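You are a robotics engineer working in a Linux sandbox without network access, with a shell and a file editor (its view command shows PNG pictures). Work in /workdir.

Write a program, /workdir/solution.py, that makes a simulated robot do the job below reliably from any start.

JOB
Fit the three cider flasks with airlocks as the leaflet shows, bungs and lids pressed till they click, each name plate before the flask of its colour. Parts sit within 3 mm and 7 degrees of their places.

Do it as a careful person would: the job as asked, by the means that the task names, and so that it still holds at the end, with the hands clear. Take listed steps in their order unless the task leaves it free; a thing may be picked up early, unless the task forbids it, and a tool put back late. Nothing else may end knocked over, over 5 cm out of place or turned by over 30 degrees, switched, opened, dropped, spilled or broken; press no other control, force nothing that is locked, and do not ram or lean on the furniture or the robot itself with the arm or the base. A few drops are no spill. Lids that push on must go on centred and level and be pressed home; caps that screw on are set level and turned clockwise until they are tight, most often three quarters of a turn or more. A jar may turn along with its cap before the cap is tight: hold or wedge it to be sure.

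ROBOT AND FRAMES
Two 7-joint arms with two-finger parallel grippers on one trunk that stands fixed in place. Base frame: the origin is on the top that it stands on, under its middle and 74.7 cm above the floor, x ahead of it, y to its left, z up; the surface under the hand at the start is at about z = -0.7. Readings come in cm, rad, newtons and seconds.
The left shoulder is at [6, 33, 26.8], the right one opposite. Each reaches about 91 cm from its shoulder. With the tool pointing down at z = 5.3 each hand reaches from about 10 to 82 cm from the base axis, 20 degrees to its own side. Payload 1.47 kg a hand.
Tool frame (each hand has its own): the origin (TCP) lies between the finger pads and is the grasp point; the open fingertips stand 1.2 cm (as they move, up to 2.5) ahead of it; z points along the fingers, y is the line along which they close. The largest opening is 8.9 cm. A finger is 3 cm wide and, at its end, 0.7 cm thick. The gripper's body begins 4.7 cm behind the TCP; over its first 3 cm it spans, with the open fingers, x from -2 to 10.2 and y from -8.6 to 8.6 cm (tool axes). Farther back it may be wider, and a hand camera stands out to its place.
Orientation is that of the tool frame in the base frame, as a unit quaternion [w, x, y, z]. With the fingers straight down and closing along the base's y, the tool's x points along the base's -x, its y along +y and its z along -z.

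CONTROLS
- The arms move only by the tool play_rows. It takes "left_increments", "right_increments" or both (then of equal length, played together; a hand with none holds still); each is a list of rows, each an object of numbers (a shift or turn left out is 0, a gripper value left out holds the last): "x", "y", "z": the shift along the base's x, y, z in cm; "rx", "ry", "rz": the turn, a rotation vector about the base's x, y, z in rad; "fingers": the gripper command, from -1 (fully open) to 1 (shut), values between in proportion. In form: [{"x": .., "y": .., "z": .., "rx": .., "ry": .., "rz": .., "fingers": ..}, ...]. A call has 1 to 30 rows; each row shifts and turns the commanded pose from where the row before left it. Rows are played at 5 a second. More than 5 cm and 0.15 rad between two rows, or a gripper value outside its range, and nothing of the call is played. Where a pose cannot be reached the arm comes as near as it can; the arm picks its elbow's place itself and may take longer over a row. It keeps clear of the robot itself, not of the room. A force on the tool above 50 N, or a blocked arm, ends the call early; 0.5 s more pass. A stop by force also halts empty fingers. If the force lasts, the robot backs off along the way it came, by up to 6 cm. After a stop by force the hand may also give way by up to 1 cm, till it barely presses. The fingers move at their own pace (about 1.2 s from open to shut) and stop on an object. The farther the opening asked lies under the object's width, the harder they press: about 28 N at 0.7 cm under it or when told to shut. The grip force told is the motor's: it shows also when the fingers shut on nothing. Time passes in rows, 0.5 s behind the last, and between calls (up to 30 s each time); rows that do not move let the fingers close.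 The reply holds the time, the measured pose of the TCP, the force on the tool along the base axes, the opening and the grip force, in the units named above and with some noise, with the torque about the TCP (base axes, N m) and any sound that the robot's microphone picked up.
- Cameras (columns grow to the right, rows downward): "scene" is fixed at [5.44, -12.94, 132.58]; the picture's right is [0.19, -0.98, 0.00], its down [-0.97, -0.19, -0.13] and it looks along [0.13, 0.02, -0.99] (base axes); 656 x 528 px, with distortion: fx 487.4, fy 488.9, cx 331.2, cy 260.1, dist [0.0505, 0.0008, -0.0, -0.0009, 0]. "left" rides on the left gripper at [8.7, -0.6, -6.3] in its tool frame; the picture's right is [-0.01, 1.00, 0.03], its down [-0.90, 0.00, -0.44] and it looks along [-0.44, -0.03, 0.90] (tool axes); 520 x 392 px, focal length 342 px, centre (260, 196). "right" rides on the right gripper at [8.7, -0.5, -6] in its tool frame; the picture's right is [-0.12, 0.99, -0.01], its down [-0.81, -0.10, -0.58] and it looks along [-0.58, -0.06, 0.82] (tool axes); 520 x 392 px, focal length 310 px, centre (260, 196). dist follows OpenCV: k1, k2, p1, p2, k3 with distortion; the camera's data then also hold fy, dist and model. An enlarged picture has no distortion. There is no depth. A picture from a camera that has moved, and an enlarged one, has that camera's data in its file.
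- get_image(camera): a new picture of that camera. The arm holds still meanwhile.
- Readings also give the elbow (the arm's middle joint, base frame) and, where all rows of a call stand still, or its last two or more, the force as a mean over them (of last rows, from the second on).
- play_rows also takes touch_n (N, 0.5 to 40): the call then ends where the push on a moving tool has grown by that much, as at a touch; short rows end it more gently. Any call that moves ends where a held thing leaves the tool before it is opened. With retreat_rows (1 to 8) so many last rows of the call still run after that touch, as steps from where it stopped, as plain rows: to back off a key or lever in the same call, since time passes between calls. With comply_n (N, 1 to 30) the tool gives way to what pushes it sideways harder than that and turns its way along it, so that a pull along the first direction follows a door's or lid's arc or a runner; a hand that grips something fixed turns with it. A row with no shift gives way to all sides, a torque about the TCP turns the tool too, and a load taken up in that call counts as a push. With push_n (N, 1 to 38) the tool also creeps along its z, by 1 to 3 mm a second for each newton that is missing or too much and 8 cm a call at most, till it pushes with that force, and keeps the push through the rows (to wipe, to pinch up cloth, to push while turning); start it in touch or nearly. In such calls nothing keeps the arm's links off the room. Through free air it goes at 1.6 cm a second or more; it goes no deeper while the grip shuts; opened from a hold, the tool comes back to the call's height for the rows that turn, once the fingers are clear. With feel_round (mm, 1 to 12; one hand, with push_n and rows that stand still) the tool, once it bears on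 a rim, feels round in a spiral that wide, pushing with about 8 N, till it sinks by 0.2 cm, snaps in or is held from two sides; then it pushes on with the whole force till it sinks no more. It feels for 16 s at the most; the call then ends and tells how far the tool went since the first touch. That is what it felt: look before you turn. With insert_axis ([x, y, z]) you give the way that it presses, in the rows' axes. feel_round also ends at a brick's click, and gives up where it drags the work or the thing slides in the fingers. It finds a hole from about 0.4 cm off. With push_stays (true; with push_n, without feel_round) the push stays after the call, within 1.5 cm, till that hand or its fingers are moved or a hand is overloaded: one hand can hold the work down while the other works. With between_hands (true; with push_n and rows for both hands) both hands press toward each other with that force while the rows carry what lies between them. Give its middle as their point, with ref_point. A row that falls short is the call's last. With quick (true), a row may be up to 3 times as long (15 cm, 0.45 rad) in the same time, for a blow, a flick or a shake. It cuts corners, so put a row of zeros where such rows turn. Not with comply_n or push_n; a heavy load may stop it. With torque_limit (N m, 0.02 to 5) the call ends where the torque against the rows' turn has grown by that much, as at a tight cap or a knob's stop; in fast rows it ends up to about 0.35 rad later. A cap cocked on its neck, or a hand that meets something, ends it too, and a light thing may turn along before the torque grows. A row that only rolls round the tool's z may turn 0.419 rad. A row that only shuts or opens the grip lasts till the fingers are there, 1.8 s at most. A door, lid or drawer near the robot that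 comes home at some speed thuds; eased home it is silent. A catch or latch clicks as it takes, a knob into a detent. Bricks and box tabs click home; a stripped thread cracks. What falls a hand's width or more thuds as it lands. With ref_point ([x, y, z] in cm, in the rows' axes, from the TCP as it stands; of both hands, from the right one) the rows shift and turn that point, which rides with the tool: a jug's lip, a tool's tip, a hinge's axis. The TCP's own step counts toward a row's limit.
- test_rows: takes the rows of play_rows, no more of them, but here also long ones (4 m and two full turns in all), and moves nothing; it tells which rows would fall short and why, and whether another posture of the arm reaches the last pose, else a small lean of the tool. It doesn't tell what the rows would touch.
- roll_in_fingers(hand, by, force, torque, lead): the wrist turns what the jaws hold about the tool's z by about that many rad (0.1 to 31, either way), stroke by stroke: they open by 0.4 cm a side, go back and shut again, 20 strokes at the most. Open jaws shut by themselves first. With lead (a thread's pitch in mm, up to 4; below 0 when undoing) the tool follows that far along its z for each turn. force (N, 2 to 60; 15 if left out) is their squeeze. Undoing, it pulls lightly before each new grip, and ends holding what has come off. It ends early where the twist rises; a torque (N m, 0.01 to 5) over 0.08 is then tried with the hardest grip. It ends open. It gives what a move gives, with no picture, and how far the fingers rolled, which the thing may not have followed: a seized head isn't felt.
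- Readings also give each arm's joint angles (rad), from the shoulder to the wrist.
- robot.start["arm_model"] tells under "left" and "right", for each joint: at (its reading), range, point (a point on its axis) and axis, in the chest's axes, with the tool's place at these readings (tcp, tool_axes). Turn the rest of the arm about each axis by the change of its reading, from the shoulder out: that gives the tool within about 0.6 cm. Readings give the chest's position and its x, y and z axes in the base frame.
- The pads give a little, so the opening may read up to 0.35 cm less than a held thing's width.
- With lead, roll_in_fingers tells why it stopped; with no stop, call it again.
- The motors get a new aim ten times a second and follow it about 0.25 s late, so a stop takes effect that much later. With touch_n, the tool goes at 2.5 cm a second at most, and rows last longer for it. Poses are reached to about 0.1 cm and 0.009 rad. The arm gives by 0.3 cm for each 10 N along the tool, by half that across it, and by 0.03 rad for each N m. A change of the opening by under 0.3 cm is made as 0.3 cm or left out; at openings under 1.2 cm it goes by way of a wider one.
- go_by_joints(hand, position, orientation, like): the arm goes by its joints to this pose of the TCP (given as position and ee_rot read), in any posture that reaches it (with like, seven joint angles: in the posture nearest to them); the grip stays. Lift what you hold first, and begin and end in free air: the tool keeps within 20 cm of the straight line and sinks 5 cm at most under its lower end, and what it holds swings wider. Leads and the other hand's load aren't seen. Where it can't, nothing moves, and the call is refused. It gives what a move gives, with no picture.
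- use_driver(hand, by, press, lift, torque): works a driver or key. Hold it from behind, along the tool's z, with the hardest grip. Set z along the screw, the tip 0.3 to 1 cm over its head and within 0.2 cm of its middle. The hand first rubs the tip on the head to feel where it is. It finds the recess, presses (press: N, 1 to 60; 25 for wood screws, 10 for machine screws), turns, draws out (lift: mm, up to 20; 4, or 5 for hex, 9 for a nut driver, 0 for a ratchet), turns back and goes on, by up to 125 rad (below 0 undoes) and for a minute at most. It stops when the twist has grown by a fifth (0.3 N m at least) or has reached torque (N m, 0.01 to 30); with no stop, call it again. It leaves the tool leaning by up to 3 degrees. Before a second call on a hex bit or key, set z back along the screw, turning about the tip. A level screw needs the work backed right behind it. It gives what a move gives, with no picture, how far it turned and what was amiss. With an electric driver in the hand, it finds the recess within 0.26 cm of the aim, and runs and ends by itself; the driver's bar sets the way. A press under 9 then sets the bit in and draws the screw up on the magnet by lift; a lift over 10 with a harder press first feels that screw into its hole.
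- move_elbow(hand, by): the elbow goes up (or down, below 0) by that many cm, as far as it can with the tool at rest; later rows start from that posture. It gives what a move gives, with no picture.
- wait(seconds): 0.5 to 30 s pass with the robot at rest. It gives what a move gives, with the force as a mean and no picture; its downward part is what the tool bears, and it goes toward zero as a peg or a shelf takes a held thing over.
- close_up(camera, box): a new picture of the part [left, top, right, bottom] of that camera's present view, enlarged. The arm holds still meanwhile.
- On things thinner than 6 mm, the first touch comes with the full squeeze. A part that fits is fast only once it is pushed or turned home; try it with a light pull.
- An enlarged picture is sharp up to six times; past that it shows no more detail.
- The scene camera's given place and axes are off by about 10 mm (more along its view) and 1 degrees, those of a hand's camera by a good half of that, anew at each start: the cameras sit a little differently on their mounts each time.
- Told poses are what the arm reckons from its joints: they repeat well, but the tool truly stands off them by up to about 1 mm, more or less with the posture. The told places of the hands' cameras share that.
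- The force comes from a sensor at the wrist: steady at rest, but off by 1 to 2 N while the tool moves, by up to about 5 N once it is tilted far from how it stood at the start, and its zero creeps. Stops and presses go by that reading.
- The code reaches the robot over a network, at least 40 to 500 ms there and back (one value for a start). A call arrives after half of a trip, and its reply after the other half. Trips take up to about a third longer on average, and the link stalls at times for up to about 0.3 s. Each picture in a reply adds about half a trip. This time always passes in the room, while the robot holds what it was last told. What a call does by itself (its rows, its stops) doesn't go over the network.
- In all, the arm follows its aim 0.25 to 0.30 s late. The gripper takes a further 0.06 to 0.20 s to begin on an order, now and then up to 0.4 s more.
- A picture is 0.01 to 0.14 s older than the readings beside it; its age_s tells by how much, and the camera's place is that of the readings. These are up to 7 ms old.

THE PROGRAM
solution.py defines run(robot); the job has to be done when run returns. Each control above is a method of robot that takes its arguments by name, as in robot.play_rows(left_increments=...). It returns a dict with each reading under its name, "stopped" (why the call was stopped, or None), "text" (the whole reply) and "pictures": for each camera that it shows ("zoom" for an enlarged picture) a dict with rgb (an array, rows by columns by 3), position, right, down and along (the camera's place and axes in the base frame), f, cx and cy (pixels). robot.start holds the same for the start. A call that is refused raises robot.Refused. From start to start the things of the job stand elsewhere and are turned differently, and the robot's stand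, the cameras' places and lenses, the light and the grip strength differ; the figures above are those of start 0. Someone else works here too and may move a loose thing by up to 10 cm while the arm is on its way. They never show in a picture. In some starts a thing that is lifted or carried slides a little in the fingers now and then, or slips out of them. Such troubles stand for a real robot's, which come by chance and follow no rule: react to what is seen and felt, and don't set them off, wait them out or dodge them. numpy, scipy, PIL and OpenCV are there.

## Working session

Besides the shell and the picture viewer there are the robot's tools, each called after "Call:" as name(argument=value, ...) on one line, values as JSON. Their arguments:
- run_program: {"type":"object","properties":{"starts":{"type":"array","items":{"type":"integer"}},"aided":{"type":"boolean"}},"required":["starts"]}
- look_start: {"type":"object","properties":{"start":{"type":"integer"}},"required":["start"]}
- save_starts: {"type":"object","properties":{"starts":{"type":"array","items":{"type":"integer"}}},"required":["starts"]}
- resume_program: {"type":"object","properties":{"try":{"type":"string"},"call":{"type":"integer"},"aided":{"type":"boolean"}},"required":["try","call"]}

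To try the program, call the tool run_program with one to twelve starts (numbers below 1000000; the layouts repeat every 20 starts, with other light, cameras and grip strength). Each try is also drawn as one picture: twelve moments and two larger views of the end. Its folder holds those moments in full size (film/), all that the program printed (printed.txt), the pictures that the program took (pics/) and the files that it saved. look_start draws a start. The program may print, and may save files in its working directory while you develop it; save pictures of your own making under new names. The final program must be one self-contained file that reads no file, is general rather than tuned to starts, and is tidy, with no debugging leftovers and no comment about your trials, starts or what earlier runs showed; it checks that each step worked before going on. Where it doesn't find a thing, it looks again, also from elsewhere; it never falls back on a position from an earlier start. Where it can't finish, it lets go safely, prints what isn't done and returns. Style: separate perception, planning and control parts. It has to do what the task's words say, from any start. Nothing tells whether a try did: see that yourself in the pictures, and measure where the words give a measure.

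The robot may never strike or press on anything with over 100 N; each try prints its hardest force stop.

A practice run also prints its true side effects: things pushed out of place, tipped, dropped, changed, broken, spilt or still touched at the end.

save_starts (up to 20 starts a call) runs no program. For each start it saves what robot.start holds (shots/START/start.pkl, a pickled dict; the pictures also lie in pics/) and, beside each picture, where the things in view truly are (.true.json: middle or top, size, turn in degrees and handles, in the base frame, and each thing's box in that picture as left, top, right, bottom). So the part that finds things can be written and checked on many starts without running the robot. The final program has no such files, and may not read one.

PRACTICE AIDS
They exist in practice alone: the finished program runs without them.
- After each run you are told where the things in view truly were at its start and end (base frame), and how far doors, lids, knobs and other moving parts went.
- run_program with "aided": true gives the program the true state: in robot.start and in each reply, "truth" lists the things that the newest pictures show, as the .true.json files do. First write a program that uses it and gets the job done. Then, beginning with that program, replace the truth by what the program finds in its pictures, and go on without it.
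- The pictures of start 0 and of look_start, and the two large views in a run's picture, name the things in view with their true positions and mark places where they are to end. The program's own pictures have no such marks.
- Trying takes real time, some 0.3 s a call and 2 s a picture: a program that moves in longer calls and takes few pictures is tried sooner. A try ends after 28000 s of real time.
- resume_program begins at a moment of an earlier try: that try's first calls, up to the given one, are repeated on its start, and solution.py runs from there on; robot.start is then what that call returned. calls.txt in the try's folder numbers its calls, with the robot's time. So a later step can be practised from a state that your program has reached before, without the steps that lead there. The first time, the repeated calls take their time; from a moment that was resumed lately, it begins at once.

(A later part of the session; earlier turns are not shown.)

```bash
cd /workdir; cat src/15_robot.py; cat dev/x_dev.py dev/trace_dev.py dev/tr.sh
```

```text
# ======================================================================================
# Models: the robot
# ======================================================================================

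FULL_OPENING = 8.88
PAD_WIDTH = 3.1
PAD_GIVE = 0.17  # how much less than the width of a held part the opening reads
EDGE_ON_WIDTH = 1.5  # of a held part that is thinner than this, the camera sees only an edge


def beads(start, end, radius, count):
    """A row of spheres, each a centre and a radius."""
    return np.column_stack([np.linspace(start, end, count), np.full(count, radius)])


# The links of the right arm, pointing straight up, from its shoulder; each with the joint before it.
# The left arm is its mirror image.
LINKS = (
    (0, beads((0, 0, -8), (0, 0, -4), 5.2, 2)),
    (0, beads((0, 0, 0), (0, 0, 0), 6.2, 1)),
    (0, beads((0, 3.5, -3.5), (0, 3.5, -3.5), 5.0, 1)),
    (1, beads((0, 6.5, 0), (0, 7.5, 9), 5.0, 3)),
    (1, beads((0, 4.5, 12), (0, 0, 18), 5.0, 3)),
    (2, beads((0.5, 0, 23), (5.25, 1, 29.3), 4.9, 3)),
    (3, beads((5.25, -3, 29.3), (5.25, -7, 29.3), 4.9, 2)),
    (3, beads((1, -7, 32), (-2.5, -2, 41), 4.9, 3)),
    (4, beads((-2.5, 0, 45), (-2.5, 0, 49), 4.5, 2)),
    (4, beads((-2.5, -4, 54), (-2.5, -6, 63.5), 4.0, 3)),
    (5, beads((-2.5, -2, 63.5), (-2.5, 1, 63.5), 4.4, 2)),
    (5, beads((-10.1, 0, 62), (-10.1, 0, 71), 4.4, 4)),
)
MAST = np.vstack([beads((-2, 0, 14), (-14, 0, 72), 3.0, 16), beads((-14, 0, 80), (-14, 0, 80), 8.5, 1)])
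MAST_FOOT = Shape("foot of the mast", [drum(11.2, (-1, 4.0)), drum(9.0, (4.0, 9.0)),
                                       box((-16.0, 7.5), around(0, 5.6), (8.2, 11.4))])
ARM_FOOT = Shape("foot of an arm", [box((-9.6, 8.3), around(0, 13.4), (-1, 0)), drum(12.6, (0, 1.6)),
                                    drum(9.8, (1.6, 17.0)), box((-11.0, 0), around(0, 5.0), (0, 8.0))])
# The robot lets no hand come nearer to the foot of an arm than this.
ARM_GUARD = Shape("guard", [drum(13.5, (-1, 10.5), x=1.9), drum(14.8, (-1, 19.0))])


def finger_swing(opening):
    """The angle of the parallel links that carry a finger."""
    return np.arcsin((opening / 2 - 0.9) / 5.5)


def fingertip(opening):
    """How far the fingertips stand ahead of the TCP."""
    return 5.5 * np.cos(finger_swing(opening)) - 3.0


def finger_shape(opening):
    """The two fingers in the tool frame."""
    half, tip = opening / 2, fingertip(opening)
    solids = []
    for side in (-1, 1):
        solids.append(box(around(0, PAD_WIDTH), (side * half, side * (half + 0.7)), (tip - 4.6, tip)))
        solids.append(box(around(0, 1.8), (side * (half + 0.1), side * (half + 1.35)), (tip - 5.4, tip - 0.9)))
    return Shape("fingers", solids)


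def hand_spheres(opening, mount):
    """Spheres that cover the gripper and its camera, in the tool frame."""
    half, tip, swing = opening / 2, fingertip(opening), finger_swing(opening) + 0.5
    knuckle = np.array([0, 3.5 + 4.7 * np.sin(swing), 4.7 * np.cos(swing) - 9.1])
    side = np.vstack(
        [beads((x, half + 0.35, tip - 0.35), (x, half + 0.35, tip - 4.2), 0.37, 5) for x in (-1.2, 1.2)]
        + [beads((0, half + 0.35, tip - 0.35), (0, half + 0.35, tip - 0.35), 0.37, 1),
           beads((0, half + 0.7, tip - 1.5), (0, half + 0.7, tip - 3.5), 0.7, 3),
           beads((0, half + 1.1, tip - 4.6), (0, half + 2.6, tip - 6.1), 0.9, 2),
           beads(knuckle, (0, 3.5, -9.1), 0.8, 4),
           beads((0, 2.6, -7.2), (0, 2.6, -9.5), 2.6, 2)])
    lens = carried(mount, (0, 0, -2.3))
    return np.vstack([side, side * (1, -1, 1, 1),
                      beads((0, 0, -7.0), (0, 0, -7.0), 2.5, 1),
                      beads((0, 0, -11.5), (0, 0, -17), 4.2, 3),
                      beads((-3.7, 0, -9.5), (-3.7, 0, -10.3), 2.1, 2),
                      beads(lens, lens, 2.5, 1),
                      beads((4.5, 0, -11.7), (7.5, 0, -9.8), 0.9, 3)])


def carried_spheres(pose, spheres):
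    centres = carried(pose, spheres[:, :3])
    return np.concatenate([centres, np.broadcast_to(spheres[:, 3:], centres.shape[:-1] + (1,))], axis=-1)


def camera_pose(picture):
    return from_axes([picture["right"], picture["down"], picture["along"]], picture["position"])


class Arm:
    """The kinematics of an arm, its camera's mount and its latest readings."""

    def __init__(self, side, start):
        self.side = side
        self.read(start)
        model, chest = start["arm_model"][side], np.array(start["chest position"])
        self.lowest, self.highest = np.transpose(model["range"])
        undone, axes, pivots = np.eye(4), [], []
        for point, axis, angle in zip(model["point"], model["axis"], model["at"]):
            pivots.append(carried(undone, chest + point))
            axes.append(unit(undone[:3, :3] @ axis))
            undone = shifted(pivots[-1]) @ turned(axes[-1], -angle) @ shifted(-pivots[-1]) @ undone
        self.axes, self.pivots, self.shoulder = np.array(axes), np.array(pivots), pivots[0]
        self.senses = np.sign(self.axes.sum(axis=1))
        self.upright_tool = undone @ from_axes(model["tool_axes"], chest + model["tcp"])
        self.twists = np.zeros((7, 4, 4))
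        self.twists[:, :3, :3] = np.cross(np.eye(3), self.axes[:, None])
        self.twists[:, :3, 3] = np.cross(self.pivots, self.axes)
        self.mount = inverse(self.tool) @ camera_pose(start["pictures"][side])
        self.mount_error = np.eye(4)
        self.parking = self.posture
        self.shunned = []  # postures in which a step has lately failed
        self.way_back = []  # the tool poses by which it has come down from cruise level
        self.load = None  # the part in its fingers, in the tool frame

    def read(self, reply):
        w, x, y, z = reply[f"{self.side}_ee_rot"]
        turn = Rotation.from_quat([x, y, z, w]).as_rotvec()
        self.tool = shifted(reply[f"{self.side}_position"]) @ turned(turn)
        self.posture = np.array(reply[f"{self.side}_joint angles"])
        self.opening = float(np.clip(reply[f"{self.side}_gripper_width"], 0, FULL_OPENING))
        self.is_gripping = reply[f"{self.side}_gripper_force"] > 4 and self.opening > 0.3

    @property
    def heading(self):
        """How far inward the hand stands from straight ahead of the shoulder, in degrees."""
        x, y, _ = self.tool[:3, 3] - self.shoulder
        return np.degrees(np.arctan2(y, x)) * self.senses[0]

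    def frames(self, postures):
        """How each link is displaced from where it is when the arm points straight up."""
        angles = np.asarray(postures)[..., None, None]
        frames = np.eye(4) + np.sin(angles) * self.twists + (1 - np.cos(angles)) * (self.twists @ self.twists)
        for joint in range(1, 7):
            frames[..., joint, :, :] = frames[..., joint - 1, :, :] @ frames[..., joint, :, :]
        return frames

    def tool_at(self, postures):
        return self.frames(postures)[..., 6, :, :] @ self.upright_tool

    def link_spheres(self, postures):
        frames = self.frames(postures) @ shifted(self.shoulder)
        mirror = (1, self.senses[0], 1, 1)
        return np.concatenate([carried_spheres(frames[..., joint, :, :], row * mirror) for joint, row in LINKS], -2)

    def spheres(self, posture):
        hand = carried_spheres(self.tool_at(posture), hand_spheres(self.opening, self.mount))
        return np.vstack([self.link_spheres(posture), hand])

    def slack(self, postures):
        """How far the joint nearest to the end of its range is from it."""
        return np.minimum(postures - self.lowest, self.highest - postures).min(axis=-1)

    def follow(self, posture, poses):
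        """The postures of least joint motion along tool poses, or None if one is out of reach."""
        postures = []
        for pose in poses:
            for _ in range(8):
                frames = self.frames(posture)
                tool = frames[6] @ self.upright_tool
                shift, turn = difference(tool, pose)
                error = np.concatenate([shift / 30, turn])
                if length(error) < 2e-3:
                    break
                axes = np.einsum("jab,jb->ja", frames[:, :3, :3], self.axes)
                pivots = np.einsum("jab,jb->ja", frames[:, :3, :3], self.pivots) + frames[:, :3, 3]
                rates = np.hstack([np.cross(axes, tool[:3, 3] - pivots) / 30, axes])
                step = rates @ np.linalg.solve(rates.T @ rates + 1e-3 * np.eye(6), error)
                posture = posture + step / max(1.0, np.abs(step).max() / 0.15)
            else:
                return None
            postures.append(posture)
        return np.array(postures)

    def solve(self, poses, swivels=24):
        """Postures that reach tool poses, each with the index of its pose.

        The last joint is sampled; the other six then follow in closed form.
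        """
        upper, fore = self.pivots[3] - self.shoulder, self.pivots[4] - self.pivots[3]
        hands = np.asarray(poses) @ inverse(self.upright_tool)
        x, y, _ = (carried(inverse(hands), self.shoulder) - self.pivots[6]).T
        index, swivel, wrist_side, shoulder_side = (
            grid.ravel() for grid in np.meshgrid(np.arange(len(hands)), full_circle(swivels), (-1, 1), (-1, 1)))
        q7 = swivel - np.arctan2(y, x)[index]
        wrists = hands[index] @ shifted(self.pivots[6]) @ turned(Z, -q7) @ shifted(-self.pivots[6])
        span = carried(wrists, self.pivots[4]) - self.shoulder
        bend = (length(span) ** 2 - upper @ upper - fore @ fore) / (2 * length(upper) * length(fore))
        q4 = np.arctan2(upper[0], upper[2]) - np.arctan2(fore[0], fore[2]) + np.arccos(np.clip(bend, -1, 1))
        in_forearm = carried(turned(Y, -q4), upper) + fore
        x, y, z = np.einsum("nba,nb->an", wrists[:, :3, :3], span)
        lean = in_forearm[:, 2] / np.hypot(x, z)
        q6 = wrist_side * np.arccos(np.clip(lean, -1, 1)) - np.arctan2(x, z)
        q5 = np.arctan2(0, in_forearm[:, 0]) - np.arctan2(y, x * np.cos(q6) + z * np.sin(q6))
        rest = wrists @ turned(Y, -q6) @ turned(Z, -q5) @ turned(Y, -q4)
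        q1 = np.arctan2(shoulder_side * rest[:, 1, 2], shoulder_side * rest[:, 0, 2])
        q2 = shoulder_side * np.arccos(np.clip(rest[:, 2, 2], -1, 1))
        q3 = np.arctan2(shoulder_side * rest[:, 2, 1], -shoulder_side * rest[:, 2, 0])
        postures = wrapped(np.column_stack([q1, q2, q3, q4, q5, q6, q7]) * self.senses)
        valid = (np.abs(bend) < 1) & (np.abs(lean) < 1) & (self.slack(postures) > 0)
        return postures[valid], index[valid]


_run = run
def run(robot):
    import sys; sys.path.insert(0,'/workdir/dev')
    from rec import Rec, watchdog
    import trace_dev
    watchdog(2700); robot=Rec(robot); trace_dev.install(globals(),robot)
    try: _run(robot)
    finally: robot.save()
"""prints what the program does; G = the program's globals"""
import numpy as np, time, functools, pickle
def install(G,robot):
    np.set_printoptions(suppress=True,precision=2,linewidth=200)
    Thing,Visit,diff=G['Thing'],G['Visit'],G['difference']
    def fmt(x):
        if isinstance(x,Thing): return f'{x.shape.name}@{x.middle}/{np.degrees(np.arccos(np.clip(x.pose[2,2],-1,1))):.0f}'
        if isinstance(x,G['Arm']): return x.side[0]
        if isinstance(x,Visit): return f'goal{x.goal[:3,3]}'
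        if isinstance(x,G['Transfer']): return f"{x.pick.arm.side} {fmt(x.part)} w{x.grasp.width:.1f} tilt {np.degrees(np.arccos(-x.pick.goal[2,2].clip(-1,1))):.0f}->{np.degrees(np.arccos(-x.place.goal[2,2].clip(-1,1))):.0f} seat {bool(x.seat)} q{x.pick.goal_posture} q{x.place.goal_posture}"
        if isinstance(x,G['Shape']): return x.name
        if isinstance(x,np.ndarray): return str(x[:3,3] if x.shape==(4,4) else x)
        if isinstance(x,float): return f'{x:.2f}'
        if isinstance(x,dict): return '{'+', '.join(f'{fmt(k)}:{fmt(v)}' for k,v in x.items())+'}'
        if isinstance(x,(list,tuple)): return '['+' '.join(filter(None,map(fmt,x)))+']'
        return str(x) if isinstance(x,(bool,int,str,np.bool_,type(None))) else ''
    def stamp(): return f'{len(robot.calls):4d} {robot.last["t"]:4.0f}'
    def wrap(owner,name,show=None):
        f=owner[name] if isinstance(owner,dict) else getattr(owner,name)
        def g(*a,**k):
            t=time.process_time(); r=f(*a,**k); t=time.process_time()-t
            print(stamp(),name,show(r,*a,**k) if show else fmt(r),f'({t:.0f}s)' if t>2 else '',flush=True); return r
        owner.__setitem__(name,g) if isinstance(owner,dict) else setattr(owner,name,g)
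    def truth(th):
        T=robot.log[-1].get('truth') or []
        T=[t for t in T if t['name'].endswith(th.shape.name)]
        if not T: return ''
        t=min(T,key=lambda t:np.linalg.norm(t['centre']-th.middle)); return f" err{th.middle-t['centre']}/{t['tilt']}"
    def dump(w,arms):
        s=lambda t:(t.shape.name,t.pose,t.scale)
        robot.worlds[len(robot.calls)]=dict(rack=s(w.rack),loose=[s(t) for t in w.loose],fitted=[(k.name,i) for k,i in w.fitted],mount={a.side:a.mount_error for a in arms})
    robot.worlds={}
    wrap(G,'find_rack'); wrap(G,'match_plates'); wrap(G,'calibrate',lambda r,l,V,s,**k:f'{r.pose[:3,3]} {r.scale:.3f} {G["support"](r,V,s):.2f}')
    wrap(G,'take_stock',lambda r,w,V:f'views {len(V)} missing {[(s.name,w.missing(s)) for s in G["KINDS"]+G["FURNITURE"] if w.missing(s)]} doubt {fmt(r)}')
    wrap(G,'next_transfer',lambda r,w,arms,seat:(dump(w,arms),f'======== {fmt(r)}')[1])
    wrap(G,'follow_up',lambda r,w,v,p:f'{fmt(p)}{truth(p)} share {G["share_shown"](p,[v],w.screens()):.2f} like {G["likeness"](p,[v],w):.2f} losses {fmt(w.losses)}')
    wrap(G,'find_held',lambda r,p,v:f'moved {(r.middle-p.middle)@v.tool[:3,:3]} {np.degrees(np.linalg.norm(diff(p.pose,r.pose)[1])):.1f}deg{truth(r)}')
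    wrap(G,'find_standing',lambda r,p,v,w:f'moved {(r.middle-p.middle)@p.pose[:3,:3]}{truth(r)}')
    wrap(G,'rack_offset',lambda r,v,w,s:f'{G["carried"](r,s.middle)-s.middle}')
    wrap(G,'find_seated',lambda r,s,v,w:f'{r and r.middle-s.middle}{r and fmt(r).split("]")[1]}{r and truth(r)}')
    wrap(G['Scout'],'look_at',lambda r,s,t,*a:f'{t} {[(v.arm.side,v.eye) for v in r]}')
    wrap(G['Driver'],'sink',lambda r,d,a,g,f:f'{f} -> {r:.2f} side {(a.tool-g)[:2,3]} clicks {d.clicks}')
    wrap(G['Driver'],'set_fingers',lambda r,d,a,o:f'{o:.2f} -> {a.opening:.2f} {robot.last[a.side+"_gripper_force"]}')
    for n in ('insert','insert_edge_on','press_home'): wrap(G['Fitter'],n,lambda r,f,*a:f'{fmt(r)} clicks {f.driver.clicks}')
#!/bin/bash
# dev/tr.sh RUN [from-call] [to-call]: compact trace
grep -v "joints off\|take_stock views.*doubt \[\] *$\|set_fingers.* 0.[012] *$\|insert True\|# heard.*snap" /workdir/runs/$1*/printed.txt | awk -v a=${2:-0} -v b=${3:-99999} '{ if ($1 ~ /^[0-9]+$/) c=$1; if (c>=a && c<=b) print }' | sed 's/ q\[.*//; s/ losses.*//; s/  */ /g; s/\[(.*array.*//; s/ clicks / c/; s/share /s/; s/like /l/; s/next_transfer ====//; s/ name plate//g; s/\[ /[/g; s/ \]/]/g; s/ side.*\]//; s/; the commanded.*//' | cut -c1-170
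```

```bash
cd /workdir; cat src/30_planning.py
```

```text
# ======================================================================================
# Planning: free space and the ways through it
# ======================================================================================

CRUISE_LEVEL = 31.0  # over the table; nothing on it is taller, and all long moves stay above it
CRUISE_SLACK = 0.3  # how far from their limits the joints stay in long moves
WORK_SLACK = 0.12
LOOK_BACK = 9.5  # how far the hand stands off to see past its fingers
HAND_MARGIN = 0.25
LINK_MARGIN = 1.5
SELF_MARGIN = 2.5  # the robot stops an arm that comes nearer to itself
FAR = 5.0  # clearances are not told apart beyond this


def gaps(spheres, others):
    """The least distance between two sets of spheres, for each of many pairs of sets."""
    here, there = spheres[..., :3], others[..., :3]
    squares = (length(here) ** 2)[..., None] + (length(there) ** 2)[..., None, :]
    apart = np.sqrt(np.maximum(squares - 2 * here @ np.swapaxes(there, -1, -2), 0))
    return (apart - spheres[..., 3:] - others[..., None, :, 3]).min(axis=(-1, -2))


def lookout(arm, heading, pitch):
    """A high, compact posture, turned inward by heading, its camera tipped outward by pitch."""
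    shoulder, elbow = -0.1, 1.0
    wrist = np.pi - shoulder - elbow - np.radians(pitch) + np.arcsin(arm.mount[0, 2])
    return np.array([np.radians(heading), shoulder, 0, elbow, 0, wrist, 0])


@dataclass(eq=False)
class Visit:
    """A way down from cruise level: by a pose to look from, and one straight above the goal."""

    arm: Arm
    entry_posture: np.ndarray
    goal_posture: np.ndarray
    entry: np.ndarray
    look: np.ndarray
    above: np.ndarray
    goal: np.ndarray
    cost: float

    def moved(self, motion):
        return replace(self, look=motion @ self.look, above=motion @ self.above, goal=motion @ self.goal)


class Space:
    """The room that one arm has, with its fingers at one or more openings and perhaps a load."""

    def __init__(self, world, arm, other_arm, openings, load=None, ignore=()):
        self.arm, self.table, self.things = arm, world.table, world.things(but=ignore)
        self.hand = np.vstack([hand_spheres(opening, arm.mount) for opening in np.atleast_1d(openings)])
        self.load = np.pad(load.corners, ((0, 0), (0, 1))) if load else np.empty((0, 4))
        self.load = self.load[::1 + len(self.load) // 30]
        self.robot = np.vstack([MAST - (0, 0, 0, SELF_MARGIN - LINK_MARGIN), other_arm])
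        self.things += [Thing(ARM_GUARD, thing.pose) for thing in self.things if thing.shape is ARM_FOOT]

    def from_things(self, spheres):
        centres, radii = spheres[..., :3].reshape(-1, 3), spheres[..., 3].ravel()
        clear = np.full(len(centres), FAR)
        for thing in self.things:
            near = np.flatnonzero(length(centres - thing.middle) < thing.radius + radii + FAR)
            if len(near):
                clear[near] = np.minimum(clear[near], thing.distance(centres[near]) - radii[near])
        return clear.reshape(spheres.shape[:-1]).min(axis=-1, initial=FAR)

    def height(self, spheres):
        return (spheres[..., 2] - spheres[..., 3]).min(axis=-1) - self.table

    def hand_room(self, tools):
        """The clearance that the hand has to spare at each tool pose."""
        hand = carried_spheres(tools, self.hand)
        return np.minimum(self.from_things(hand) - HAND_MARGIN, FAR * self.height(hand))

    def laden_hand(self, tools):
        return carried_spheres(tools, np.vstack([self.hand, self.load]))

    def laden_room(self, tools):
        return self.from_things(self.laden_hand(tools)) - HAND_MARGIN

    def arm_room(self, postures):
        """The clearance that the links have to spare, and the whole arm from the robot itself."""
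        links, hand = self.arm.link_spheres(postures), self.laden_hand(self.arm.tool_at(postures))
        joints = np.concatenate([[joint] * len(row) for joint, row in LINKS])
        moving = links[:, joints > 0]
        own = np.min([gaps(hand, links[:, joints < 5]), gaps(links[:, joints > 3], links[:, joints < 2]),
                      gaps(hand, self.robot), gaps(moving, self.robot)], axis=0)
        return np.minimum(own - SELF_MARGIN, np.minimum(self.from_things(moving), self.height(moving)) - LINK_MARGIN)

    def cruise_room(self, postures):
        """As arm_room, for a hand and forearm that also have to stay above the cruise level."""
        forearm = self.arm.link_spheres(postures)[:, -11:]
        outer = np.concatenate([self.laden_hand(self.arm.tool_at(postures)), forearm], axis=1)
        return np.min([self.arm_room(postures) - 1.0, self.from_things(outer) - LINK_MARGIN,
                       self.height(outer) - CRUISE_LEVEL], axis=0)

    def effort(self, postures, start):
        """How awkward each posture is, and how far from a start."""
        travel = np.abs(postures - start) @ (0.25, 0.15, 0.25, 0.1, 0.2, 0.1, 0.08)
        twist = 0.3 * np.abs(postures[:, [2, 4]]).sum(axis=1) + 3 * ramp(postures[:, 1], -0.7, -1.4)
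        strain = ramp(self.arm.slack(postures), 0.7, 0.0) + 2 * ramp(postures[:, 3], 1.0, 0.4)
        return travel + twist + strain + sum(4 * ramp(length(postures - bad), 0.9, 0.3) for bad in self.arm.shunned)

    def stand_offs(self, tools, distance):
        """For each tool pose, one farther back along the fingers, swerving if need be, and the room on the way."""
        backs, room = tools.copy(), np.full(len(tools), -FAR)
        for swerve in (0, 0.3 * Y, -0.3 * Y, 0.4 * X, -0.4 * X):
            tight = np.flatnonzero(room < 0.5)
            if len(tight):
                ends = tools[tight] @ shifted(distance * (swerve - Z))
                gained = self.laden_room(np.linspace(tools[tight], ends, 6)[1:]).min(axis=0)
                better = gained > room[tight] + 0.1
                backs[tight[better]], room[tight[better]] = ends[better], gained[better]
        return backs, room

    def visit(self, tools, lift, start):
        """The easiest visit to any of some tool poses, or None."""
        tools = tools[self.hand_room(tools) > 0]
        if not len(tools):
            return None
        aboves = shifted(lift * Z) @ tools
        looks, room = self.stand_offs(aboves, LOOK_BACK - lift)
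        room = np.minimum(room, self.hand_room(np.linspace(tools, aboves, 3)).min(axis=0))
        free = np.flatnonzero(room > 0)
        postures, index = self.arm.solve(tools[free], swivels=16)
        index = free[index]
        costs = self.effort(postures, start) + ramp(room, 1.0, 0.0)[index]
        order = np.argsort(costs)[:150]
        order = order[(self.arm.slack(postures[order]) > WORK_SLACK) & (self.arm_room(postures[order]) > 0)]
        for _ in range(min(len(order), 6)):
            best, which = order[0], index[order[0]]
            way_out = self.way_out(postures[best], tools[which], aboves[which], looks[which])
            if way_out:
                entry, posture = way_out
                cost = (costs[best] + self.effort(posture[None], start)[0]) / 2
                return Visit(self.arm, posture, postures[best], entry, looks[which], aboves[which], tools[which], cost)
            order = order[length(postures[order] - postures[best]) > 0.5]
            if not len(order):
                break
        return None

    def followed(self, posture, poses):
        """The posture at the end of a row of tool poses, if the arm has room all along it."""
        postures = self.arm.follow(posture, poses)
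        if postures is None or self.arm.slack(postures).min() < WORK_SLACK or self.arm_room(postures).min() < 0:
            return None
        return postures[-1] if np.abs(np.diff([posture, *postures], axis=0)).max() < 0.4 else None

    def way_out(self, posture, goal, above, look):
        """A tool pose at cruise level that straight moves lead to from a goal, and the posture there."""
        posture = self.followed(posture, straight_line(goal, above, 3.0) + straight_line(above, look, 3.0))
        if posture is None:
            return None
        outward = unit((look[:3, 3] - self.arm.shoulder) * (1, 1, 0))
        rise = max(CRUISE_LEVEL + 1.0 - self.height(self.laden_hand(look)), 0.0)
        for out, aside in ((0, 0), (-10, 0), (12, 0), (-20, 0), (22, 0), (8, 20), (8, -20), (-8, 28), (-8, -28)):
            entry = shifted(out * outward + aside * np.cross(Z, outward) + rise * Z) @ look
            poses = np.array(straight_line(look, entry, 3.0))
            if self.laden_room(poses).min() > HAND_MARGIN:
                end = self.followed(posture, poses)
                if end is not None and self.cruises(end[None])[0]:
                    return entry, end
        return None

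    def at_ease(self, postures):
        """Whether each posture keeps well away from the joints' limits and from a stretched elbow."""
        return (self.arm.slack(postures) > CRUISE_SLACK) & (postures[..., 1] > -1.1) & (postures[..., 3] > 0.75)

    def cruises(self, postures):
        """Whether each posture is fit to begin or end a long move."""
        return self.at_ease(postures) & (self.cruise_room(postures) > 0)

    def viewpoints(self, target, direction, distance, upward=np.zeros(3)):
        """Postures at cruise level, best first, from which the camera sees a target.

        They are near the wanted direction and distance, with the picture's top towards upward.
        """
        dome = [np.cos(lean) * Z + np.sin(lean) * level_direction(full_circle(10)) for lean in (0.2, 0.5, 0.8)]
        rays = np.vstack([unit(direction + 1e-3), *dome])
        eyes = target + distance * np.vstack([rays, 1.25 * rays])
        blocked = np.any([thing.hides(target, eyes) & (thing.distance(target[None]) > 1) for thing in self.things], 0)
        x, y, z = unit(target - eyes).T
        aimed = shifted(eyes) @ turned(Z, np.arctan2(y, x)) @ turned(Y, np.arccos(z))
        cameras = (aimed[:, None] @ turned(Z, full_circle(12))).reshape(-1, 4, 4)
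        tools = cameras @ inverse(self.arm.mount)
        astray = 5 * length(rays - rays[0])
        costs = np.repeat(np.concatenate([astray, astray + 0.6]) + 3 * blocked, 12)
        costs += cameras[:, :3, 1] @ upward + 2 * ramp(tools[:, 2, 2], -0.7, 0.0)
        costs += 10 * (self.height(self.laden_hand(tools)) < CRUISE_LEVEL)
        postures, index = self.arm.solve(tools, swivels=8)
        postures = postures[np.argsort(costs[index] + self.effort(postures, self.arm.posture))[:400]]
        postures = postures[self.cruises(postures)]
        eyes = (self.arm.tool_at(postures) @ self.arm.mount)[:, :3, 3]
        sights = np.insert(np.linspace(eyes, target, 12, axis=1)[:, 3:], 3, 4.0, axis=2)
        hidden = np.minimum(gaps(sights, self.arm.link_spheres(postures)), gaps(sights, self.robot)) < 0
        return postures[np.argsort(hidden, kind="stable")]

    def detours(self, start, goal, count=500):
        """Postures at cruise level by way of which a joint motion might go, the nearest first."""
        chance, tucked = np.random.default_rng(0), lookout(self.arm, 0, -15)
        tucked[[0, 6]] = (start + goal)[[0, 6]] / 2
        vias = chance.dirichlet((1, 1, 0.5), count) @ [start, goal, tucked]
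        vias += np.linspace(0, 1.2, count)[:, None] * chance.normal(size=(count, 7))
        vias = vias[self.cruises(vias)]
        return vias[np.argsort(length(vias - start) ** 2 + length(vias - goal) ** 2)]

    def routes(self, start, goal):
        """Rows of postures from start to goal with free joint motions between them, the most direct first."""
        def is_free(here, there):
            sweep = np.linspace(here, there, 2 + int(np.abs(there - here).max() / 0.08))
            return self.cruise_room(sweep).min() >= needed

        needed = min(0.0, self.cruise_room(np.array([start, goal])).min() - 0.2)
        if is_free(start, goal):
            yield self.stops(start, goal)
        firsts, lasts = [], []
        for via in self.detours(start, goal):
            chains = []
            if is_free(start, via):
                firsts.append(via)
                chains = [[via, last] for last in lasts]
            if is_free(via, goal):
                lasts.append(via)
                chains = [[via] if first is via else [first, via] for first in firsts]
            for chain in sorted(chains, key=lambda chain: length(chain[-1] - chain[0]))[:4]:
                if is_free(chain[0], chain[-1]):
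                    yield [stop for leg in itertools.pairwise([start, *chain, goal]) for stop in self.stops(*leg)]
                    break

    def stops(self, start, goal):
        """Cuts a joint motion into pieces in which the tool stays near the straight line."""
        shares = np.linspace(0, 1, 9)
        for count in range(1, 8):
            stops = np.linspace(start, goal, count + 1)
            track = self.arm.tool_at(np.linspace(stops[:-1], stops[1:], len(shares)))[..., :3, 3]
            chord = track[0] + shares[:, None, None] * (track[-1] - track[0])
            sag = np.minimum(track[0], track[-1])[:, 2] - track[..., 2]
            if length(track - chord).max() < 14 and sag.max() < 3:
                break
        return list(stops[1:])


def parking(world, arm):
    """The lookout that is turned as far outward as the wall allows."""
    postures = np.array([lookout(arm, heading, -15) for heading in range(50, -81, -10)])
    room = Space(world, arm, MAST, FULL_OPENING).cruise_room(postures)
    best = np.argmax(np.minimum(room, 0))
    return postures[best + np.cumprod(room[best + 1:] > 0).sum()]


def working_space(world, arms, arm, openings, **details):
    """The room that an arm has while the other one is parked."""
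    other = arms[arm is arms[0]]
    return Space(world, arm, other.spheres(other.parking), openings, **details)


# ======================================================================================
# Planning: grasps and transfers
# ======================================================================================

PICK_PLAY = 1.3  # how much wider than a part the fingers open to come down on it
PLACE_PLAY = 0.7  # and to leave it
LOWEST_GRIP = 0.3  # how near to the table they come


@dataclass(eq=False)
class Grasp:
    """A tool pose in the frame of a part, and the part's width there."""

    pose: np.ndarray
    width: float
    cost: float


@dataclass(eq=False)
class Transfer:
    """How one arm takes a part to its seat or, if there is none, to another place on the bench."""

    part: Thing
    grasp: Grasp
    pick: Visit
    place: Visit
    seat: Thing = None

    @property
    def cost(self):
        return self.grasp.cost + self.pick.cost + self.place.cost


def fingertip_place(grip, scale, lean, reach):
    """Where in a part's xz plane the fingertips come, so that no corner of them is more than reach past its axis."""
    x, z = PAD_WIDTH * (2 * lean / np.pi - 0.5) - grip.aside, grip.low * scale
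    if reach < FAR:
        x = min(x, reach - PAD_WIDTH * np.cos(lean))
        z = max(z + min(x, 0) * np.tan(lean), LOWEST_GRIP)
    return np.array([x, 0, z]) + PAD_WIDTH / 2 * np.array([np.cos(lean), 0, np.sin(lean)])


def grasps(part):
    """Ways to hold a part, the tool leaning about the line along which it closes; the easiest come first.

    They come from the part's top, unless it stands on that.
    """
    kind, found = part.shape, []
    frame, grips, reaches, widest = np.eye(4), kind.grips, [FAR], kind.solids[0].corners
    if not is_upright(part):
        grips = [grip for grip in grips if grip.width > 0.95 * np.ptp(widest[:, 0])]
        reaches = [widest[:, 1].max() * part.scale - HAND_MARGIN]
    if part.pose[2, 2] < -0.5:
        frame = shifted(kind.height * part.scale * Z) @ turned(X, np.pi)
        grips = [Grip(grips[0].width, kind.height - widest[:, 2].max() + LOWEST_GRIP, np.pi / 2)]
    elif 0.6 < reaches[0] < FAR:
        reaches.append(0.6)
    tilts = np.radians(np.linspace(-90, 90, 13 if kind.is_round else 25))
    for grip, tilt, reach in itertools.product(grips, tilts, reaches):
        lean, width = abs(tilt), grip.width * part.scale
        tip = fingertip_place(grip, part.scale, lean, reach) * (np.sign(tilt), 1, 1)
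        pose = turned(Z, grip.spin) @ shifted(tip) @ turned(Y, np.pi - tilt) @ shifted(-fingertip(width) * Z)
        low_camera = max(tilt, 0) * (6 if width < EDGE_ON_WIDTH else 1.5)
        cost = 0.5 * lean + 1.2 * lean ** 2 + low_camera + grip.cost + (reach < reaches[0])
        found.append(Grasp(frame @ pose, width, cost))
    return sorted(found, key=lambda grasp: grasp.cost)


def spun(part):
    """The poses that all put a part in the same place; in one of them its y is level."""
    if not part.shape.is_round:
        return part.pose @ turned(Z, full_circle(2))
    return part.pose @ turned(Z, np.arctan2(part.pose[2, 1], part.pose[2, 0]) + full_circle(24))


def nearest_spin(part, other):
    """Of the poses that put a part in the same place, the one nearest to the pose of another."""
    relative = inverse(part.pose) @ other.pose
    spin = np.arctan2(relative[1, 0] - relative[0, 1], relative[0, 0] + relative[1, 1])
    return part.pose @ turned(Z, spin if part.shape.is_round else np.pi * np.round(spin / np.pi))


def free_spots(world, arms):
    """Roomy places on the bench within easy reach, the best first."""
    spots = world.bench_grid(4.0).reshape(-1, 3)
    room = np.min([thing.distance(spots) for thing in world.things()] + [length(spots) - 10], axis=0)
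    reaches = np.array([length((spots - arm.shoulder)[:, :2]) for arm in arms])
    awkward = ramp(reaches, 60, 85) + ramp(reaches, 35, 15)
    costs = awkward.mean(axis=0) + 2 * awkward.min(axis=0)
    costs += 3 * ramp(room, 14, 4) + length(spots - world.rack.middle) / 60
    for _ in range(8):
        best = spots[np.argmin(costs + 100 * (room < 6))]
        costs[length(spots - best) < 12] = np.inf
        yield best


def bench_visits(world, arms, opening, height):
    """Visits that bring upright fingers to a height over free places on the bench."""
    upright = turned(Z, full_circle(12)) @ turned(Y, np.pi)
    for spot in free_spots(world, arms):
        tools = shifted(spot + (height + fingertip(opening)) * Z) @ upright
        for arm in sorted(arms, key=lambda arm: length(arm.shoulder - world.rack.middle)):
            if visit := working_space(world, arms, arm, opening).visit(tools, 1.0, arm.posture):
                yield visit


class Planner:
    """Plans how one part is moved."""

    def __init__(self, world, arms, part):
        self.world, self.arms, self.part = world, arms, part
        self.holds = [(arm, grasp) for grasp in grasps(part) for arm in arms]
        self.pick_here = cache(lambda arm, grasp: self.pick(arm, grasp, spun(part)))

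    def visit(self, arm, grasp, poses, play, lift, start):
        load = replace(self.part, pose=inverse(grasp.pose))
        space = working_space(self.world, self.arms, arm, (grasp.width, grasp.width + play), load=load, ignore=[self.part])
        return space.visit(poses @ grasp.pose, lift, start)

    def pick(self, arm, grasp, poses):
        on_table = self.part.corners[:, 2].min() < self.world.table + 1 and self.part.shape.is_round
        return self.visit(arm, grasp, poses, PICK_PLAY, 0.8 + (0 if on_table else self.part.shape.depth), arm.posture)

    def place(self, arm, grasp, poses, start):
        return self.visit(arm, grasp, poses, PLACE_PLAY, self.part.shape.depth + 1.3, start)

    def transfer(self, poses):
        """The easiest way to take the part to any of some poses in one grasp, or None."""
        best = None
        for arm, grasp in self.holds:
            if best and grasp.cost + 1.0 > best.cost:
                break
            pick = self.pick_here(arm, grasp)
            place = pick and self.place(arm, grasp, poses, pick.entry_posture)
            if place and (not best or grasp.cost + pick.cost + place.cost < best.cost):
                best = Transfer(self.part, grasp, pick, place)
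        return best

    def to_seat(self, seat):
        transfer = self.transfer(shifted(seat.shape.let_go * Z) @ spun(seat))
        return transfer and replace(transfer, seat=seat)

    def seating_grasps(self, seat):
        """The easiest few arms and grasps with which the part could be put into a seat."""
        poses = shifted(seat.shape.let_go * Z) @ spun(seat)
        able = ((arm, grasp) for grasp in grasps(seat) for arm in self.arms if self.place(arm, grasp, poses, arm.posture))
        return list(itertools.islice(able, 3))

    def to_bench(self, attitude, onward):
        """A transfer that rests the part on the bench so that one of some arms and grasps can take it on, or None."""
        if not any(self.pick_here(arm, grasp) for arm, grasp in self.holds):
            return None
        rested = resting(self.part.shape, self.part.scale, attitude, 0.0)
        for spot in free_spots(self.world.without(self.part), self.arms):
            poses = shifted(spot) @ turned(Z, full_circle(12)) @ rested.pose
            handy = [any(self.pick(arm, grasp, pose[None]) for arm, grasp in onward) for pose in poses]
            if any(handy) and (transfer := self.transfer(np.vstack([spun(replace(rested, pose=pose))[::2] for pose in poses[handy]]))):
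                return transfer
        return None

    def towards(self, seat):
        """The first transfer on the part's way to a seat: it is stood up or, failing that, laid on its side."""
        kind, onward = seat.shape, self.seating_grasps(seat)
        lying = resting(kind, seat.scale, turned(Y if kind.is_round else -X, np.radians(kind.tilts[0])), 0.0)
        righting = [grasp for grasp in grasps(lying) if 0.4 < -grasp.pose[2, 2] < 0.8]
        return onward and (self.to_bench(np.eye(4), onward)
                           or self.to_bench(lying.pose, list(itertools.product(self.arms, righting))))


def next_transfer(world, arms, seat):
    """What to move next so as to fill a seat: a part for it, straight or by way of the bench, or a part in its way."""
    def plans():
        yield from (Planner(world, arms, part).to_seat(seat) for part in parts)
        yield from (Planner(world, arms, part).towards(seat) for part in parts)
        for part, other in itertools.product(parts, world.parts(*AIRLOCK)):
            if other is not part and length(other.middle - [part.middle, seat.middle]).min() < 15:
                unhindered = Planner(world.without(other), arms, part)
                if unhindered.to_seat(seat) or unhindered.towards(seat):
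                    yield Planner(world, arms, other).to_bench(np.eye(4), [(arm, grasps(other)[0]) for arm in arms])

    parts = sorted(world.parts(seat.shape), key=lambda part: world.rack.to_local(part.middle)[0])
    parts = [part for part in parts if length(part.middle - seat.middle) < 4] or parts
    return next(filter(None, plans()), None)
```

```bash
cd /workdir; cat src/27_parts.py src/28_near.py
```

```text
# ======================================================================================
# Perception: finding the parts
# ======================================================================================

LEAST_LIKENESS = 0.2
GOOD_LIKENESS = 0.38
SURE_LIKENESS = 0.52
MOUTH_DARKNESS = 0.5  # how much darker than its rim the mouth of a bell is at least


def on_bench(view, world):
    """The pixels that show where a part can lie, or one that is not known yet."""
    rays = view.rays
    spots = view.eye + rays * ((world.table + 1 - view.eye[2]) / np.minimum(rays[..., 2:], -0.05))
    inside = world.over_bench(spots)
    tall = [thing for thing in world.screens() if thing.shape not in (BLOCK, REST, RACK)]
    return inside & view.uncovered([*tall, replace(world.rack, shape=Shape("flasks", RACK.solids[1:]))])


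def colour_chances(view, world):
    """For each kind, the chance that a pixel has its colour and not that of the wood or of anything else."""
    def odds(tint, spread):
        return np.exp(-0.5 * length((tints - np.float32(tint)) / np.float32(spread)) ** 2)

    if not view.chances:
        tints, bench = view.tints, on_bench(view, world)
        wood = np.median(tints[bench] if bench.mean() > 0.02 else tints.reshape(-1, 3), axis=0)
        against = odds(wood, (0.07, 0.1, 0.45)) + 0.02
        view.chances = {kind: 1 - against / (against + odds(kind.tint + wood * Z, kind.tint_spread)) for kind in KINDS}
    return view.chances


def likeness(part, views, world):
    """How well the views agree with a part's edges and colour, from 0 to 1."""
    inside, beside = [[0.0]], [[0.0]]
    for view in views:
        chances, seen = colour_chances(view, world)[part.shape], view.uncovered([])
        rim = int(view.zoom(part)) + 2
        inside.append(chances[seen & view.silhouette([part])])
        beside.append(chances[seen & view.silhouette([part], rim) & ~view.silhouette([part], 1)])
    colour = np.concatenate(inside).mean() * ramp(np.concatenate(beside).mean(), 1.1, 0.3)
    return support(part, views, world.things()) * np.sqrt(colour)


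def likely_spots(kind, views, masks, world):
    """Places over the bench where the views show a patch of a kind's colour."""
    frame, cells = shifted(MAP_CORNER + (world.table + 0.6 * kind.height) * Z), tuple(2 * MAP_SIZE)
    patches, weights = [], []
    for view, mask in zip(views, masks):
        plan = view.seen_from_above(colour_chances(view, world)[kind] * mask, frame, cells, 0.5)
        patches.append(np.maximum(cv2.GaussianBlur(plan, (0, 0), 3.0) - 1.5 * cv2.blur(plan, (25, 25)), 0))
        weights.append(view.seen_from_above(mask, frame, cells, 0.5))
    scores = mean_of_views(patches, weights) + 0.3 * np.max(patches, axis=0) - 0.04
    return [carried(frame, (column / 2, row / 2, 0)) for row, column in peaks_of(scores, 12, 9)]


def attitudes(kind):
    """The ways in which a part can rest, in groups that differ in tilt; the upright ones come first."""
    if not kind.is_round:
        return [turned(Z, full_circle(9) / 2), turned(Z, full_circle(3) / 4) @ turned(X, -np.pi / 2)]
    return [turned(Z, full_circle(10 if tilt % 180 else 1)) @ turned(X, -np.radians(tilt)) for tilt in (0, *kind.tilts)]


def best_views(thing, views, world, share=0.6):
    """The three sharpest views that show a good share of a thing."""
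    views = sorted(views, key=lambda view: -view.zoom(thing))
    showing = (view for view in views
               if view.shows(thing.corners).any() and share_shown(thing, [view], world.things()) > share)
    return list(itertools.islice(showing, 3))


def name_upright(plate, views):
    """A fallen plate, turned about its middle so that its name reads the right way up."""
    face = np.mgrid[-1.9:2:0.1, 0:1, -1.9:2:0.1].reshape(3, -1).T
    ink = np.zeros(len(face))
    for view in views:
        points = plate.to_world(face + plate.shape.middle + np.copysign(0.4, plate.to_local(view.eye)[1]) * Y)
        colours = sampled(view.rgb, view.project(points)[None])[0]
        ink += length(colours - np.median(colours, axis=0))
    spins = turned(Y, full_circle(4))
    heights = face @ spins[:, :3, 2].T + plate.shape.middle[2]
    return turned_over(plate, spins[np.argmax(ink @ ramp(np.abs(heights - NAME_HEIGHT), 0.9, 0.3))])


def mouth_at_foot(bell, views):
    """A bell, turned end for end if that puts its foot where the views show its dark mouth."""
    rings, evidence = np.multiply.outer((0.4, 1.1), level_direction(full_circle(16))), 0.0
    for view in views:
        facing = unit(view.eye - bell.middle) @ bell.pose[:3, 2]
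        colours = sampled(view.rgb, view.project(bell.to_world(rings + BELL.height * (facing > 0) * Z)))
        middle, rim = np.median(tints_of(colours)[..., 2], axis=1)
        evidence += facing * ramp(abs(facing), 0.2, 0.5) * (rim - middle - MOUTH_DARKNESS)
    return turned_over(bell, turned(X, np.pi)) if evidence > 0 else bell


def right_way_round(part, views):
    """Settles which end of a part is which, where its outline does not tell."""
    if part.shape is BELL:
        return mouth_at_foot(part, views)
    return part if part.shape.is_round or is_upright(part) else name_upright(part, views)


def accounts(kind, spot, views, world):
    """For each tilt at which a part can rest, the one that best fits the views near a spot, and its likeness."""
    size = world.rack.scale
    views = best_views(resting(kind, size, np.eye(4), world.floor_at(spot), spot), views, world)
    for group in attitudes(kind) if views else ():
        in_block = not kind.is_round and group[0, 2, 2] > 0.5
        floors = {world.table + BLOCK_FLOOR} if in_block else {world.table, world.floor_at(spot)}
        guesses = [resting(kind, size, attitude, floor, spot) for attitude in group for floor in floors]
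        part, _ = best_fit(guesses, views, world.things(), sliding(0.9, 0.2 if len(group) > 1 else 0.0))
        if share_shown(part, views, world.things()) > 0.5:
            part = right_way_round(part, views)
            yield part, likeness(part, views, world)


def propped_up(guesses, views, world):
    """The best account of a part that lies askew on something or leans against it, and its likeness.

    Its height is left as guessed unless there are several views.
    """
    rise = 0.8 * (len(views) > 1)
    raised = [replace(guess, pose=shifted(height * Z) @ guess.pose) for guess in guesses for height in {0, 2 * rise}]
    part, _ = best_fit(raised, views, world.things(), freedom([0.8 * X, 0.8 * Y, rise * Z], 0.25 * np.eye(3)))
    part = right_way_round(part, views)
    return part, likeness(part, views, world) * (part.corners[:, 2].min() > world.table - 0.4)


def part_at(kind, spot, views, world):
    """The part of a kind that the views show near a spot, and its likeness.

    In doubt it stands upright, unless something has gone missing nearby.
    """
    may_have_fallen = any(length(spot - loss) < 20 for loss in world.losses)
    best, score, guesses = None, 0.0, []
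    for part, like in accounts(kind, spot, views, world):
        guesses.append(part)
        if like > (1.3 if best and is_upright(best) and not may_have_fallen else 1.0) * score:
            best, score = part, like
        if score > SURE_LIKENESS and not may_have_fallen:
            break
    if may_have_fallen and LEAST_LIKENESS / 2 < score < SURE_LIKENESS:
        views = best_views(best, views, world)
        part, like = propped_up(guesses, views, world) if len(views) > 1 else (None, 0.0)
        if like > max(1.3 * score, GOOD_LIKENESS):
            return part, like
    return best, score


def parts_at_seats(kind, views, world):
    """The parts of a kind that lie on seats over which something has been lost, each with its likeness."""
    found = {}
    for flask in range(len(FLASK_XS)):
        seat = world.seat(kind, flask)
        if (kind, flask) not in world.fitted and any(length((seat.middle - loss)[:2]) < 6 for loss in world.losses):
            if seen := best_views(seat, views, world, 0.4):
                part, like = propped_up([seat], seen, world)
                found |= {part: like} if like > LEAST_LIKENESS else {}
    return found


def explained(part, others, views):
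    """Whether most of what the views show of a part is accounted for by others."""
    bodies = [view.silhouette([part]) for view in views]
    shared = sum((body & view.silhouette(others)).sum() for body, view in zip(bodies, views))
    return shared >= 0.45 * np.sum(bodies)


def find_parts(kinds, views, world):
    """The parts of some kinds that the views show besides the known ones, each with its likeness, the surest first."""
    masks = [on_bench(view, world) for view in views]
    found, kept = {}, {}
    for kind in sorted(kinds, key=lambda kind: (not kind.is_round, kind is CUP)):
        found |= parts_at_seats(kind, views, world)
        for spot in likely_spots(kind, views, masks, world):
            if not any(like > SURE_LIKENESS and length(part.middle - spot) < 2.5 for part, like in found.items()):
                part, like = part_at(kind, spot, views, world)
                if like > LEAST_LIKENESS:
                    found[part] = like
    for part in sorted(found, key=found.get, reverse=True):
        if not explained(part, [*kept, *world.parts(*KINDS)], best_views(part, views, world, 0.4)):
            kept[part] = found[part]
    return kept


def furniture_guesses(shape, views, world):
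    """Poses in which the leaflet, the block or the rest might stand."""
    size, screens = world.rack.scale, world.screens()
    if shape is BLOCK:
        return [Thing(BLOCK, shifted((world.table - plate.pose[2, 3]) * Z) @ plate.pose @ shifted(slot * size * X), size)
                for plate in world.parts(*PLATES) if is_upright(plate) for slot in BLOCK_SLOTS]
    masks = [view.uncovered(screens) for view in views]
    if shape is LEAFLET:
        model = resting(LEAFLET, 1.0, world.rack.pose, world.table)
        guesses = outline_matches(model, views, masks, np.radians(np.arange(-30, 31, 3)))
    else:
        models = [resting(REST, size, turned(X, roll), world.table) for roll in (0, np.pi / 2)]
        guesses = itertools.chain(*zip(*(outline_matches(model, views, masks) for model in models)))
    return [guess for guess in guesses if world.over_bench(0.7 * guess.corners + 0.3 * guess.middle).all()][:10]


def find_furniture(shape, views, world):
    """The best match for the leaflet, the block or the rest, with its likeness; a single sight counts less."""
    found = {}
    for guess in furniture_guesses(shape, views, world):
        if seen := best_views(guess, views, world, 0.3 if shape is LEAFLET else 0.5):
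            thing, score = best_fit([guess], seen, world.screens(), sliding(1.2, 0.05, 0.1, 0.04 * (shape is LEAFLET)), 1.5)
            if all(other.distance(thing.corners).min() > -1 and thing.distance(other.corners).min() > -1 for other in world.screens()):
                found[thing] = score * (0.7 if shape is LEAFLET or len(seen) == 1 else 1.0)
    return dict(sorted(found.items(), key=lambda pair: -pair[1])[:1])


def take_stock(world, views):
    """Adds to the world what the views surely show. Returns the doubtful things, the likeliest first."""
    found = {}
    for shapes in ([LEAFLET], KINDS, [BLOCK], [REST]):
        if wanted := [shape for shape in shapes if world.missing(shape)]:
            found |= find_parts(wanted, views, world) if shapes is KINDS else find_furniture(*wanted, views, world)
            world.admit([thing for thing, like in found.items() if like > GOOD_LIKENESS])
    return [thing for thing in sorted(found, key=found.get, reverse=True) if found[thing] <= GOOD_LIKENESS]


# ======================================================================================
# Perception: close looks
# ======================================================================================


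def second_thoughts(part, like, view, world):
    """A part and its likeness, or another account of it that fits a close view clearly better."""
    rivals = dict(accounts(part.shape, part.middle, [view], world))
    askew, askew_like = propped_up([part, *rivals], [view], world)
    best = max([(part, 1.15 * like), *rivals.items(), (askew, askew_like / 1.15)], key=lambda pair: pair[1])[0]
    return best, likeness(best, [view], world)


def follow_up(world, view, wanted):
    """Corrects a wanted part and the things near it by a fresh view, and forgets those that are gone."""
    colour_chances(view, world)
    for thing in sorted(world.loose, key=view.zoom, reverse=True):
        needed = 0.25 if thing is wanted else 0.7
        if view.zoom(thing) > 10 and share_shown(thing, [view], world.screens()) > needed:
            is_part = thing.shape in KINDS
            can_turn = not (is_part and thing.shape.is_round and abs(thing.pose[2, 2]) > 0.8)
            seen, score = best_fit([thing], [view], world.screens(), sliding(0.4, 0.25 / thing.radius * can_turn))
            seen = right_way_round(seen, [view]) if thing is wanted else seen
            score = likeness(seen, [view], world) if is_part else score
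            if thing is wanted and score < SURE_LIKENESS:
                seen, score = second_thoughts(seen, score, view, world.without(thing))
            if score < LEAST_LIKENESS:
                world.lose(thing)
            elif is_part:
                thing.pose = seen.pose


def squeezed(part, view):
    """A held part as it looks: the fingers flatten a rubber bung."""
    if part.shape is not BUNG:
        return part
    closing = inverse(part.pose) @ view.tool[:, 1]
    flattening = 1 - (view.arm.opening + PAD_GIVE) / (BUNG.grips[0].width * part.scale)
    return replace(part, shape=BUNG.carried(np.eye(4) - flattening * np.outer(closing, closing)))


def find_held(part, view):
    """A part in the fingers, which may have slid or swung from where it was taken.

    One view tells little along its line of sight, so the simplest account that fits is preferred.
    """
    if view.arm.opening < EDGE_ON_WIDTH:
        return part
    x, y, z = view.tool[:3, :3].T
    model, across = squeezed(part, view), unit(np.cross(y, part.middle - view.eye))
    steady, score = best_fit([model], [view], (), freedom([0.15 * across, 0.1 * y], 0.002 * np.eye(3)))
    slid, slid_score = best_fit([model], [view], (), freedom([0.6 * x, 0.1 * y, 0.6 * z], 0.002 * np.eye(3)))
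    swung, swung_score = best_fit([model, slid], [view], (), freedom([0.6 * x, 0.1 * y, 0.6 * z], [0.2 * y]))
    if swung_score > 1.2 * max(score, slid_score):
        return replace(part, pose=swung.pose)
    has_slid = slid_score > 1.2 * score or abs((steady.middle - model.middle) @ across) > 0.2
    return replace(part, pose=slid.pose if has_slid and slid_score > 0.95 * score else steady.pose)


def assembly(world):
    """The rack and what has been fitted to it, as one thing; the bells are hidden in their cups."""
    shapes = [RACK] + [kind.carried(shifted((FLASK_XS[flask], *kind.seat)))
                       for kind, flask in world.fitted if kind is not BELL]
    whole = Shape("assembly", [solid for shape in shapes for solid in shape.solids],
                  [mark for shape in shapes for mark in shape.marks])
    return replace(world.rack, shape=whole)


def find_standing(plate, view, world):
    """A plate that is known to stand upright between the fingers, but not how far along them."""
    colour_chances(view, world)
    along, across, _ = plate.pose[:3, :3].T
    guesses = [replace(plate, pose=shifted(shift * along) @ plate.pose) for shift in (0.0, -0.8, 0.8)]
    return best_fit(guesses, [view], (), freedom([0.5 * along, 0.1 * across]))[0]


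def find_seated(seat, view, world):
    """The part that a view shows at or next to a seat, or None. In doubt it stands upright."""
    colour_chances(view, world)
    offset = rack_offset(view, world, seat)
    expected = [replace(seat, pose=offset @ seat.pose)]
    upright, score = best_fit(expected, [view], world.screens(), sliding(0.25))
    cocked, cocked_score = best_fit(expected, [view], world.screens(), freedom(0.3 * np.eye(3), 0.15 * np.eye(3)))
    part = cocked if cocked_score > 1.25 * score else upright
    return replace(part, pose=inverse(offset) @ part.pose) if likeness(part, [view], world) > LEAST_LIKENESS else None


def rack_offset(view, world, part):
    """The motion that takes the rack from where it is thought to be to where a view shows it behind a part.

    Down at the plates, too little of it is in view to tell its height.
    """
    whole = assembly(world)
    free = freedom(0.2 * np.eye(3), 0.004 * np.eye(3)) if part.shape in AIRLOCK else sliding(0.15, 0.004)
    return fit(whole, [view], [part], free).pose @ inverse(whole.pose)
```

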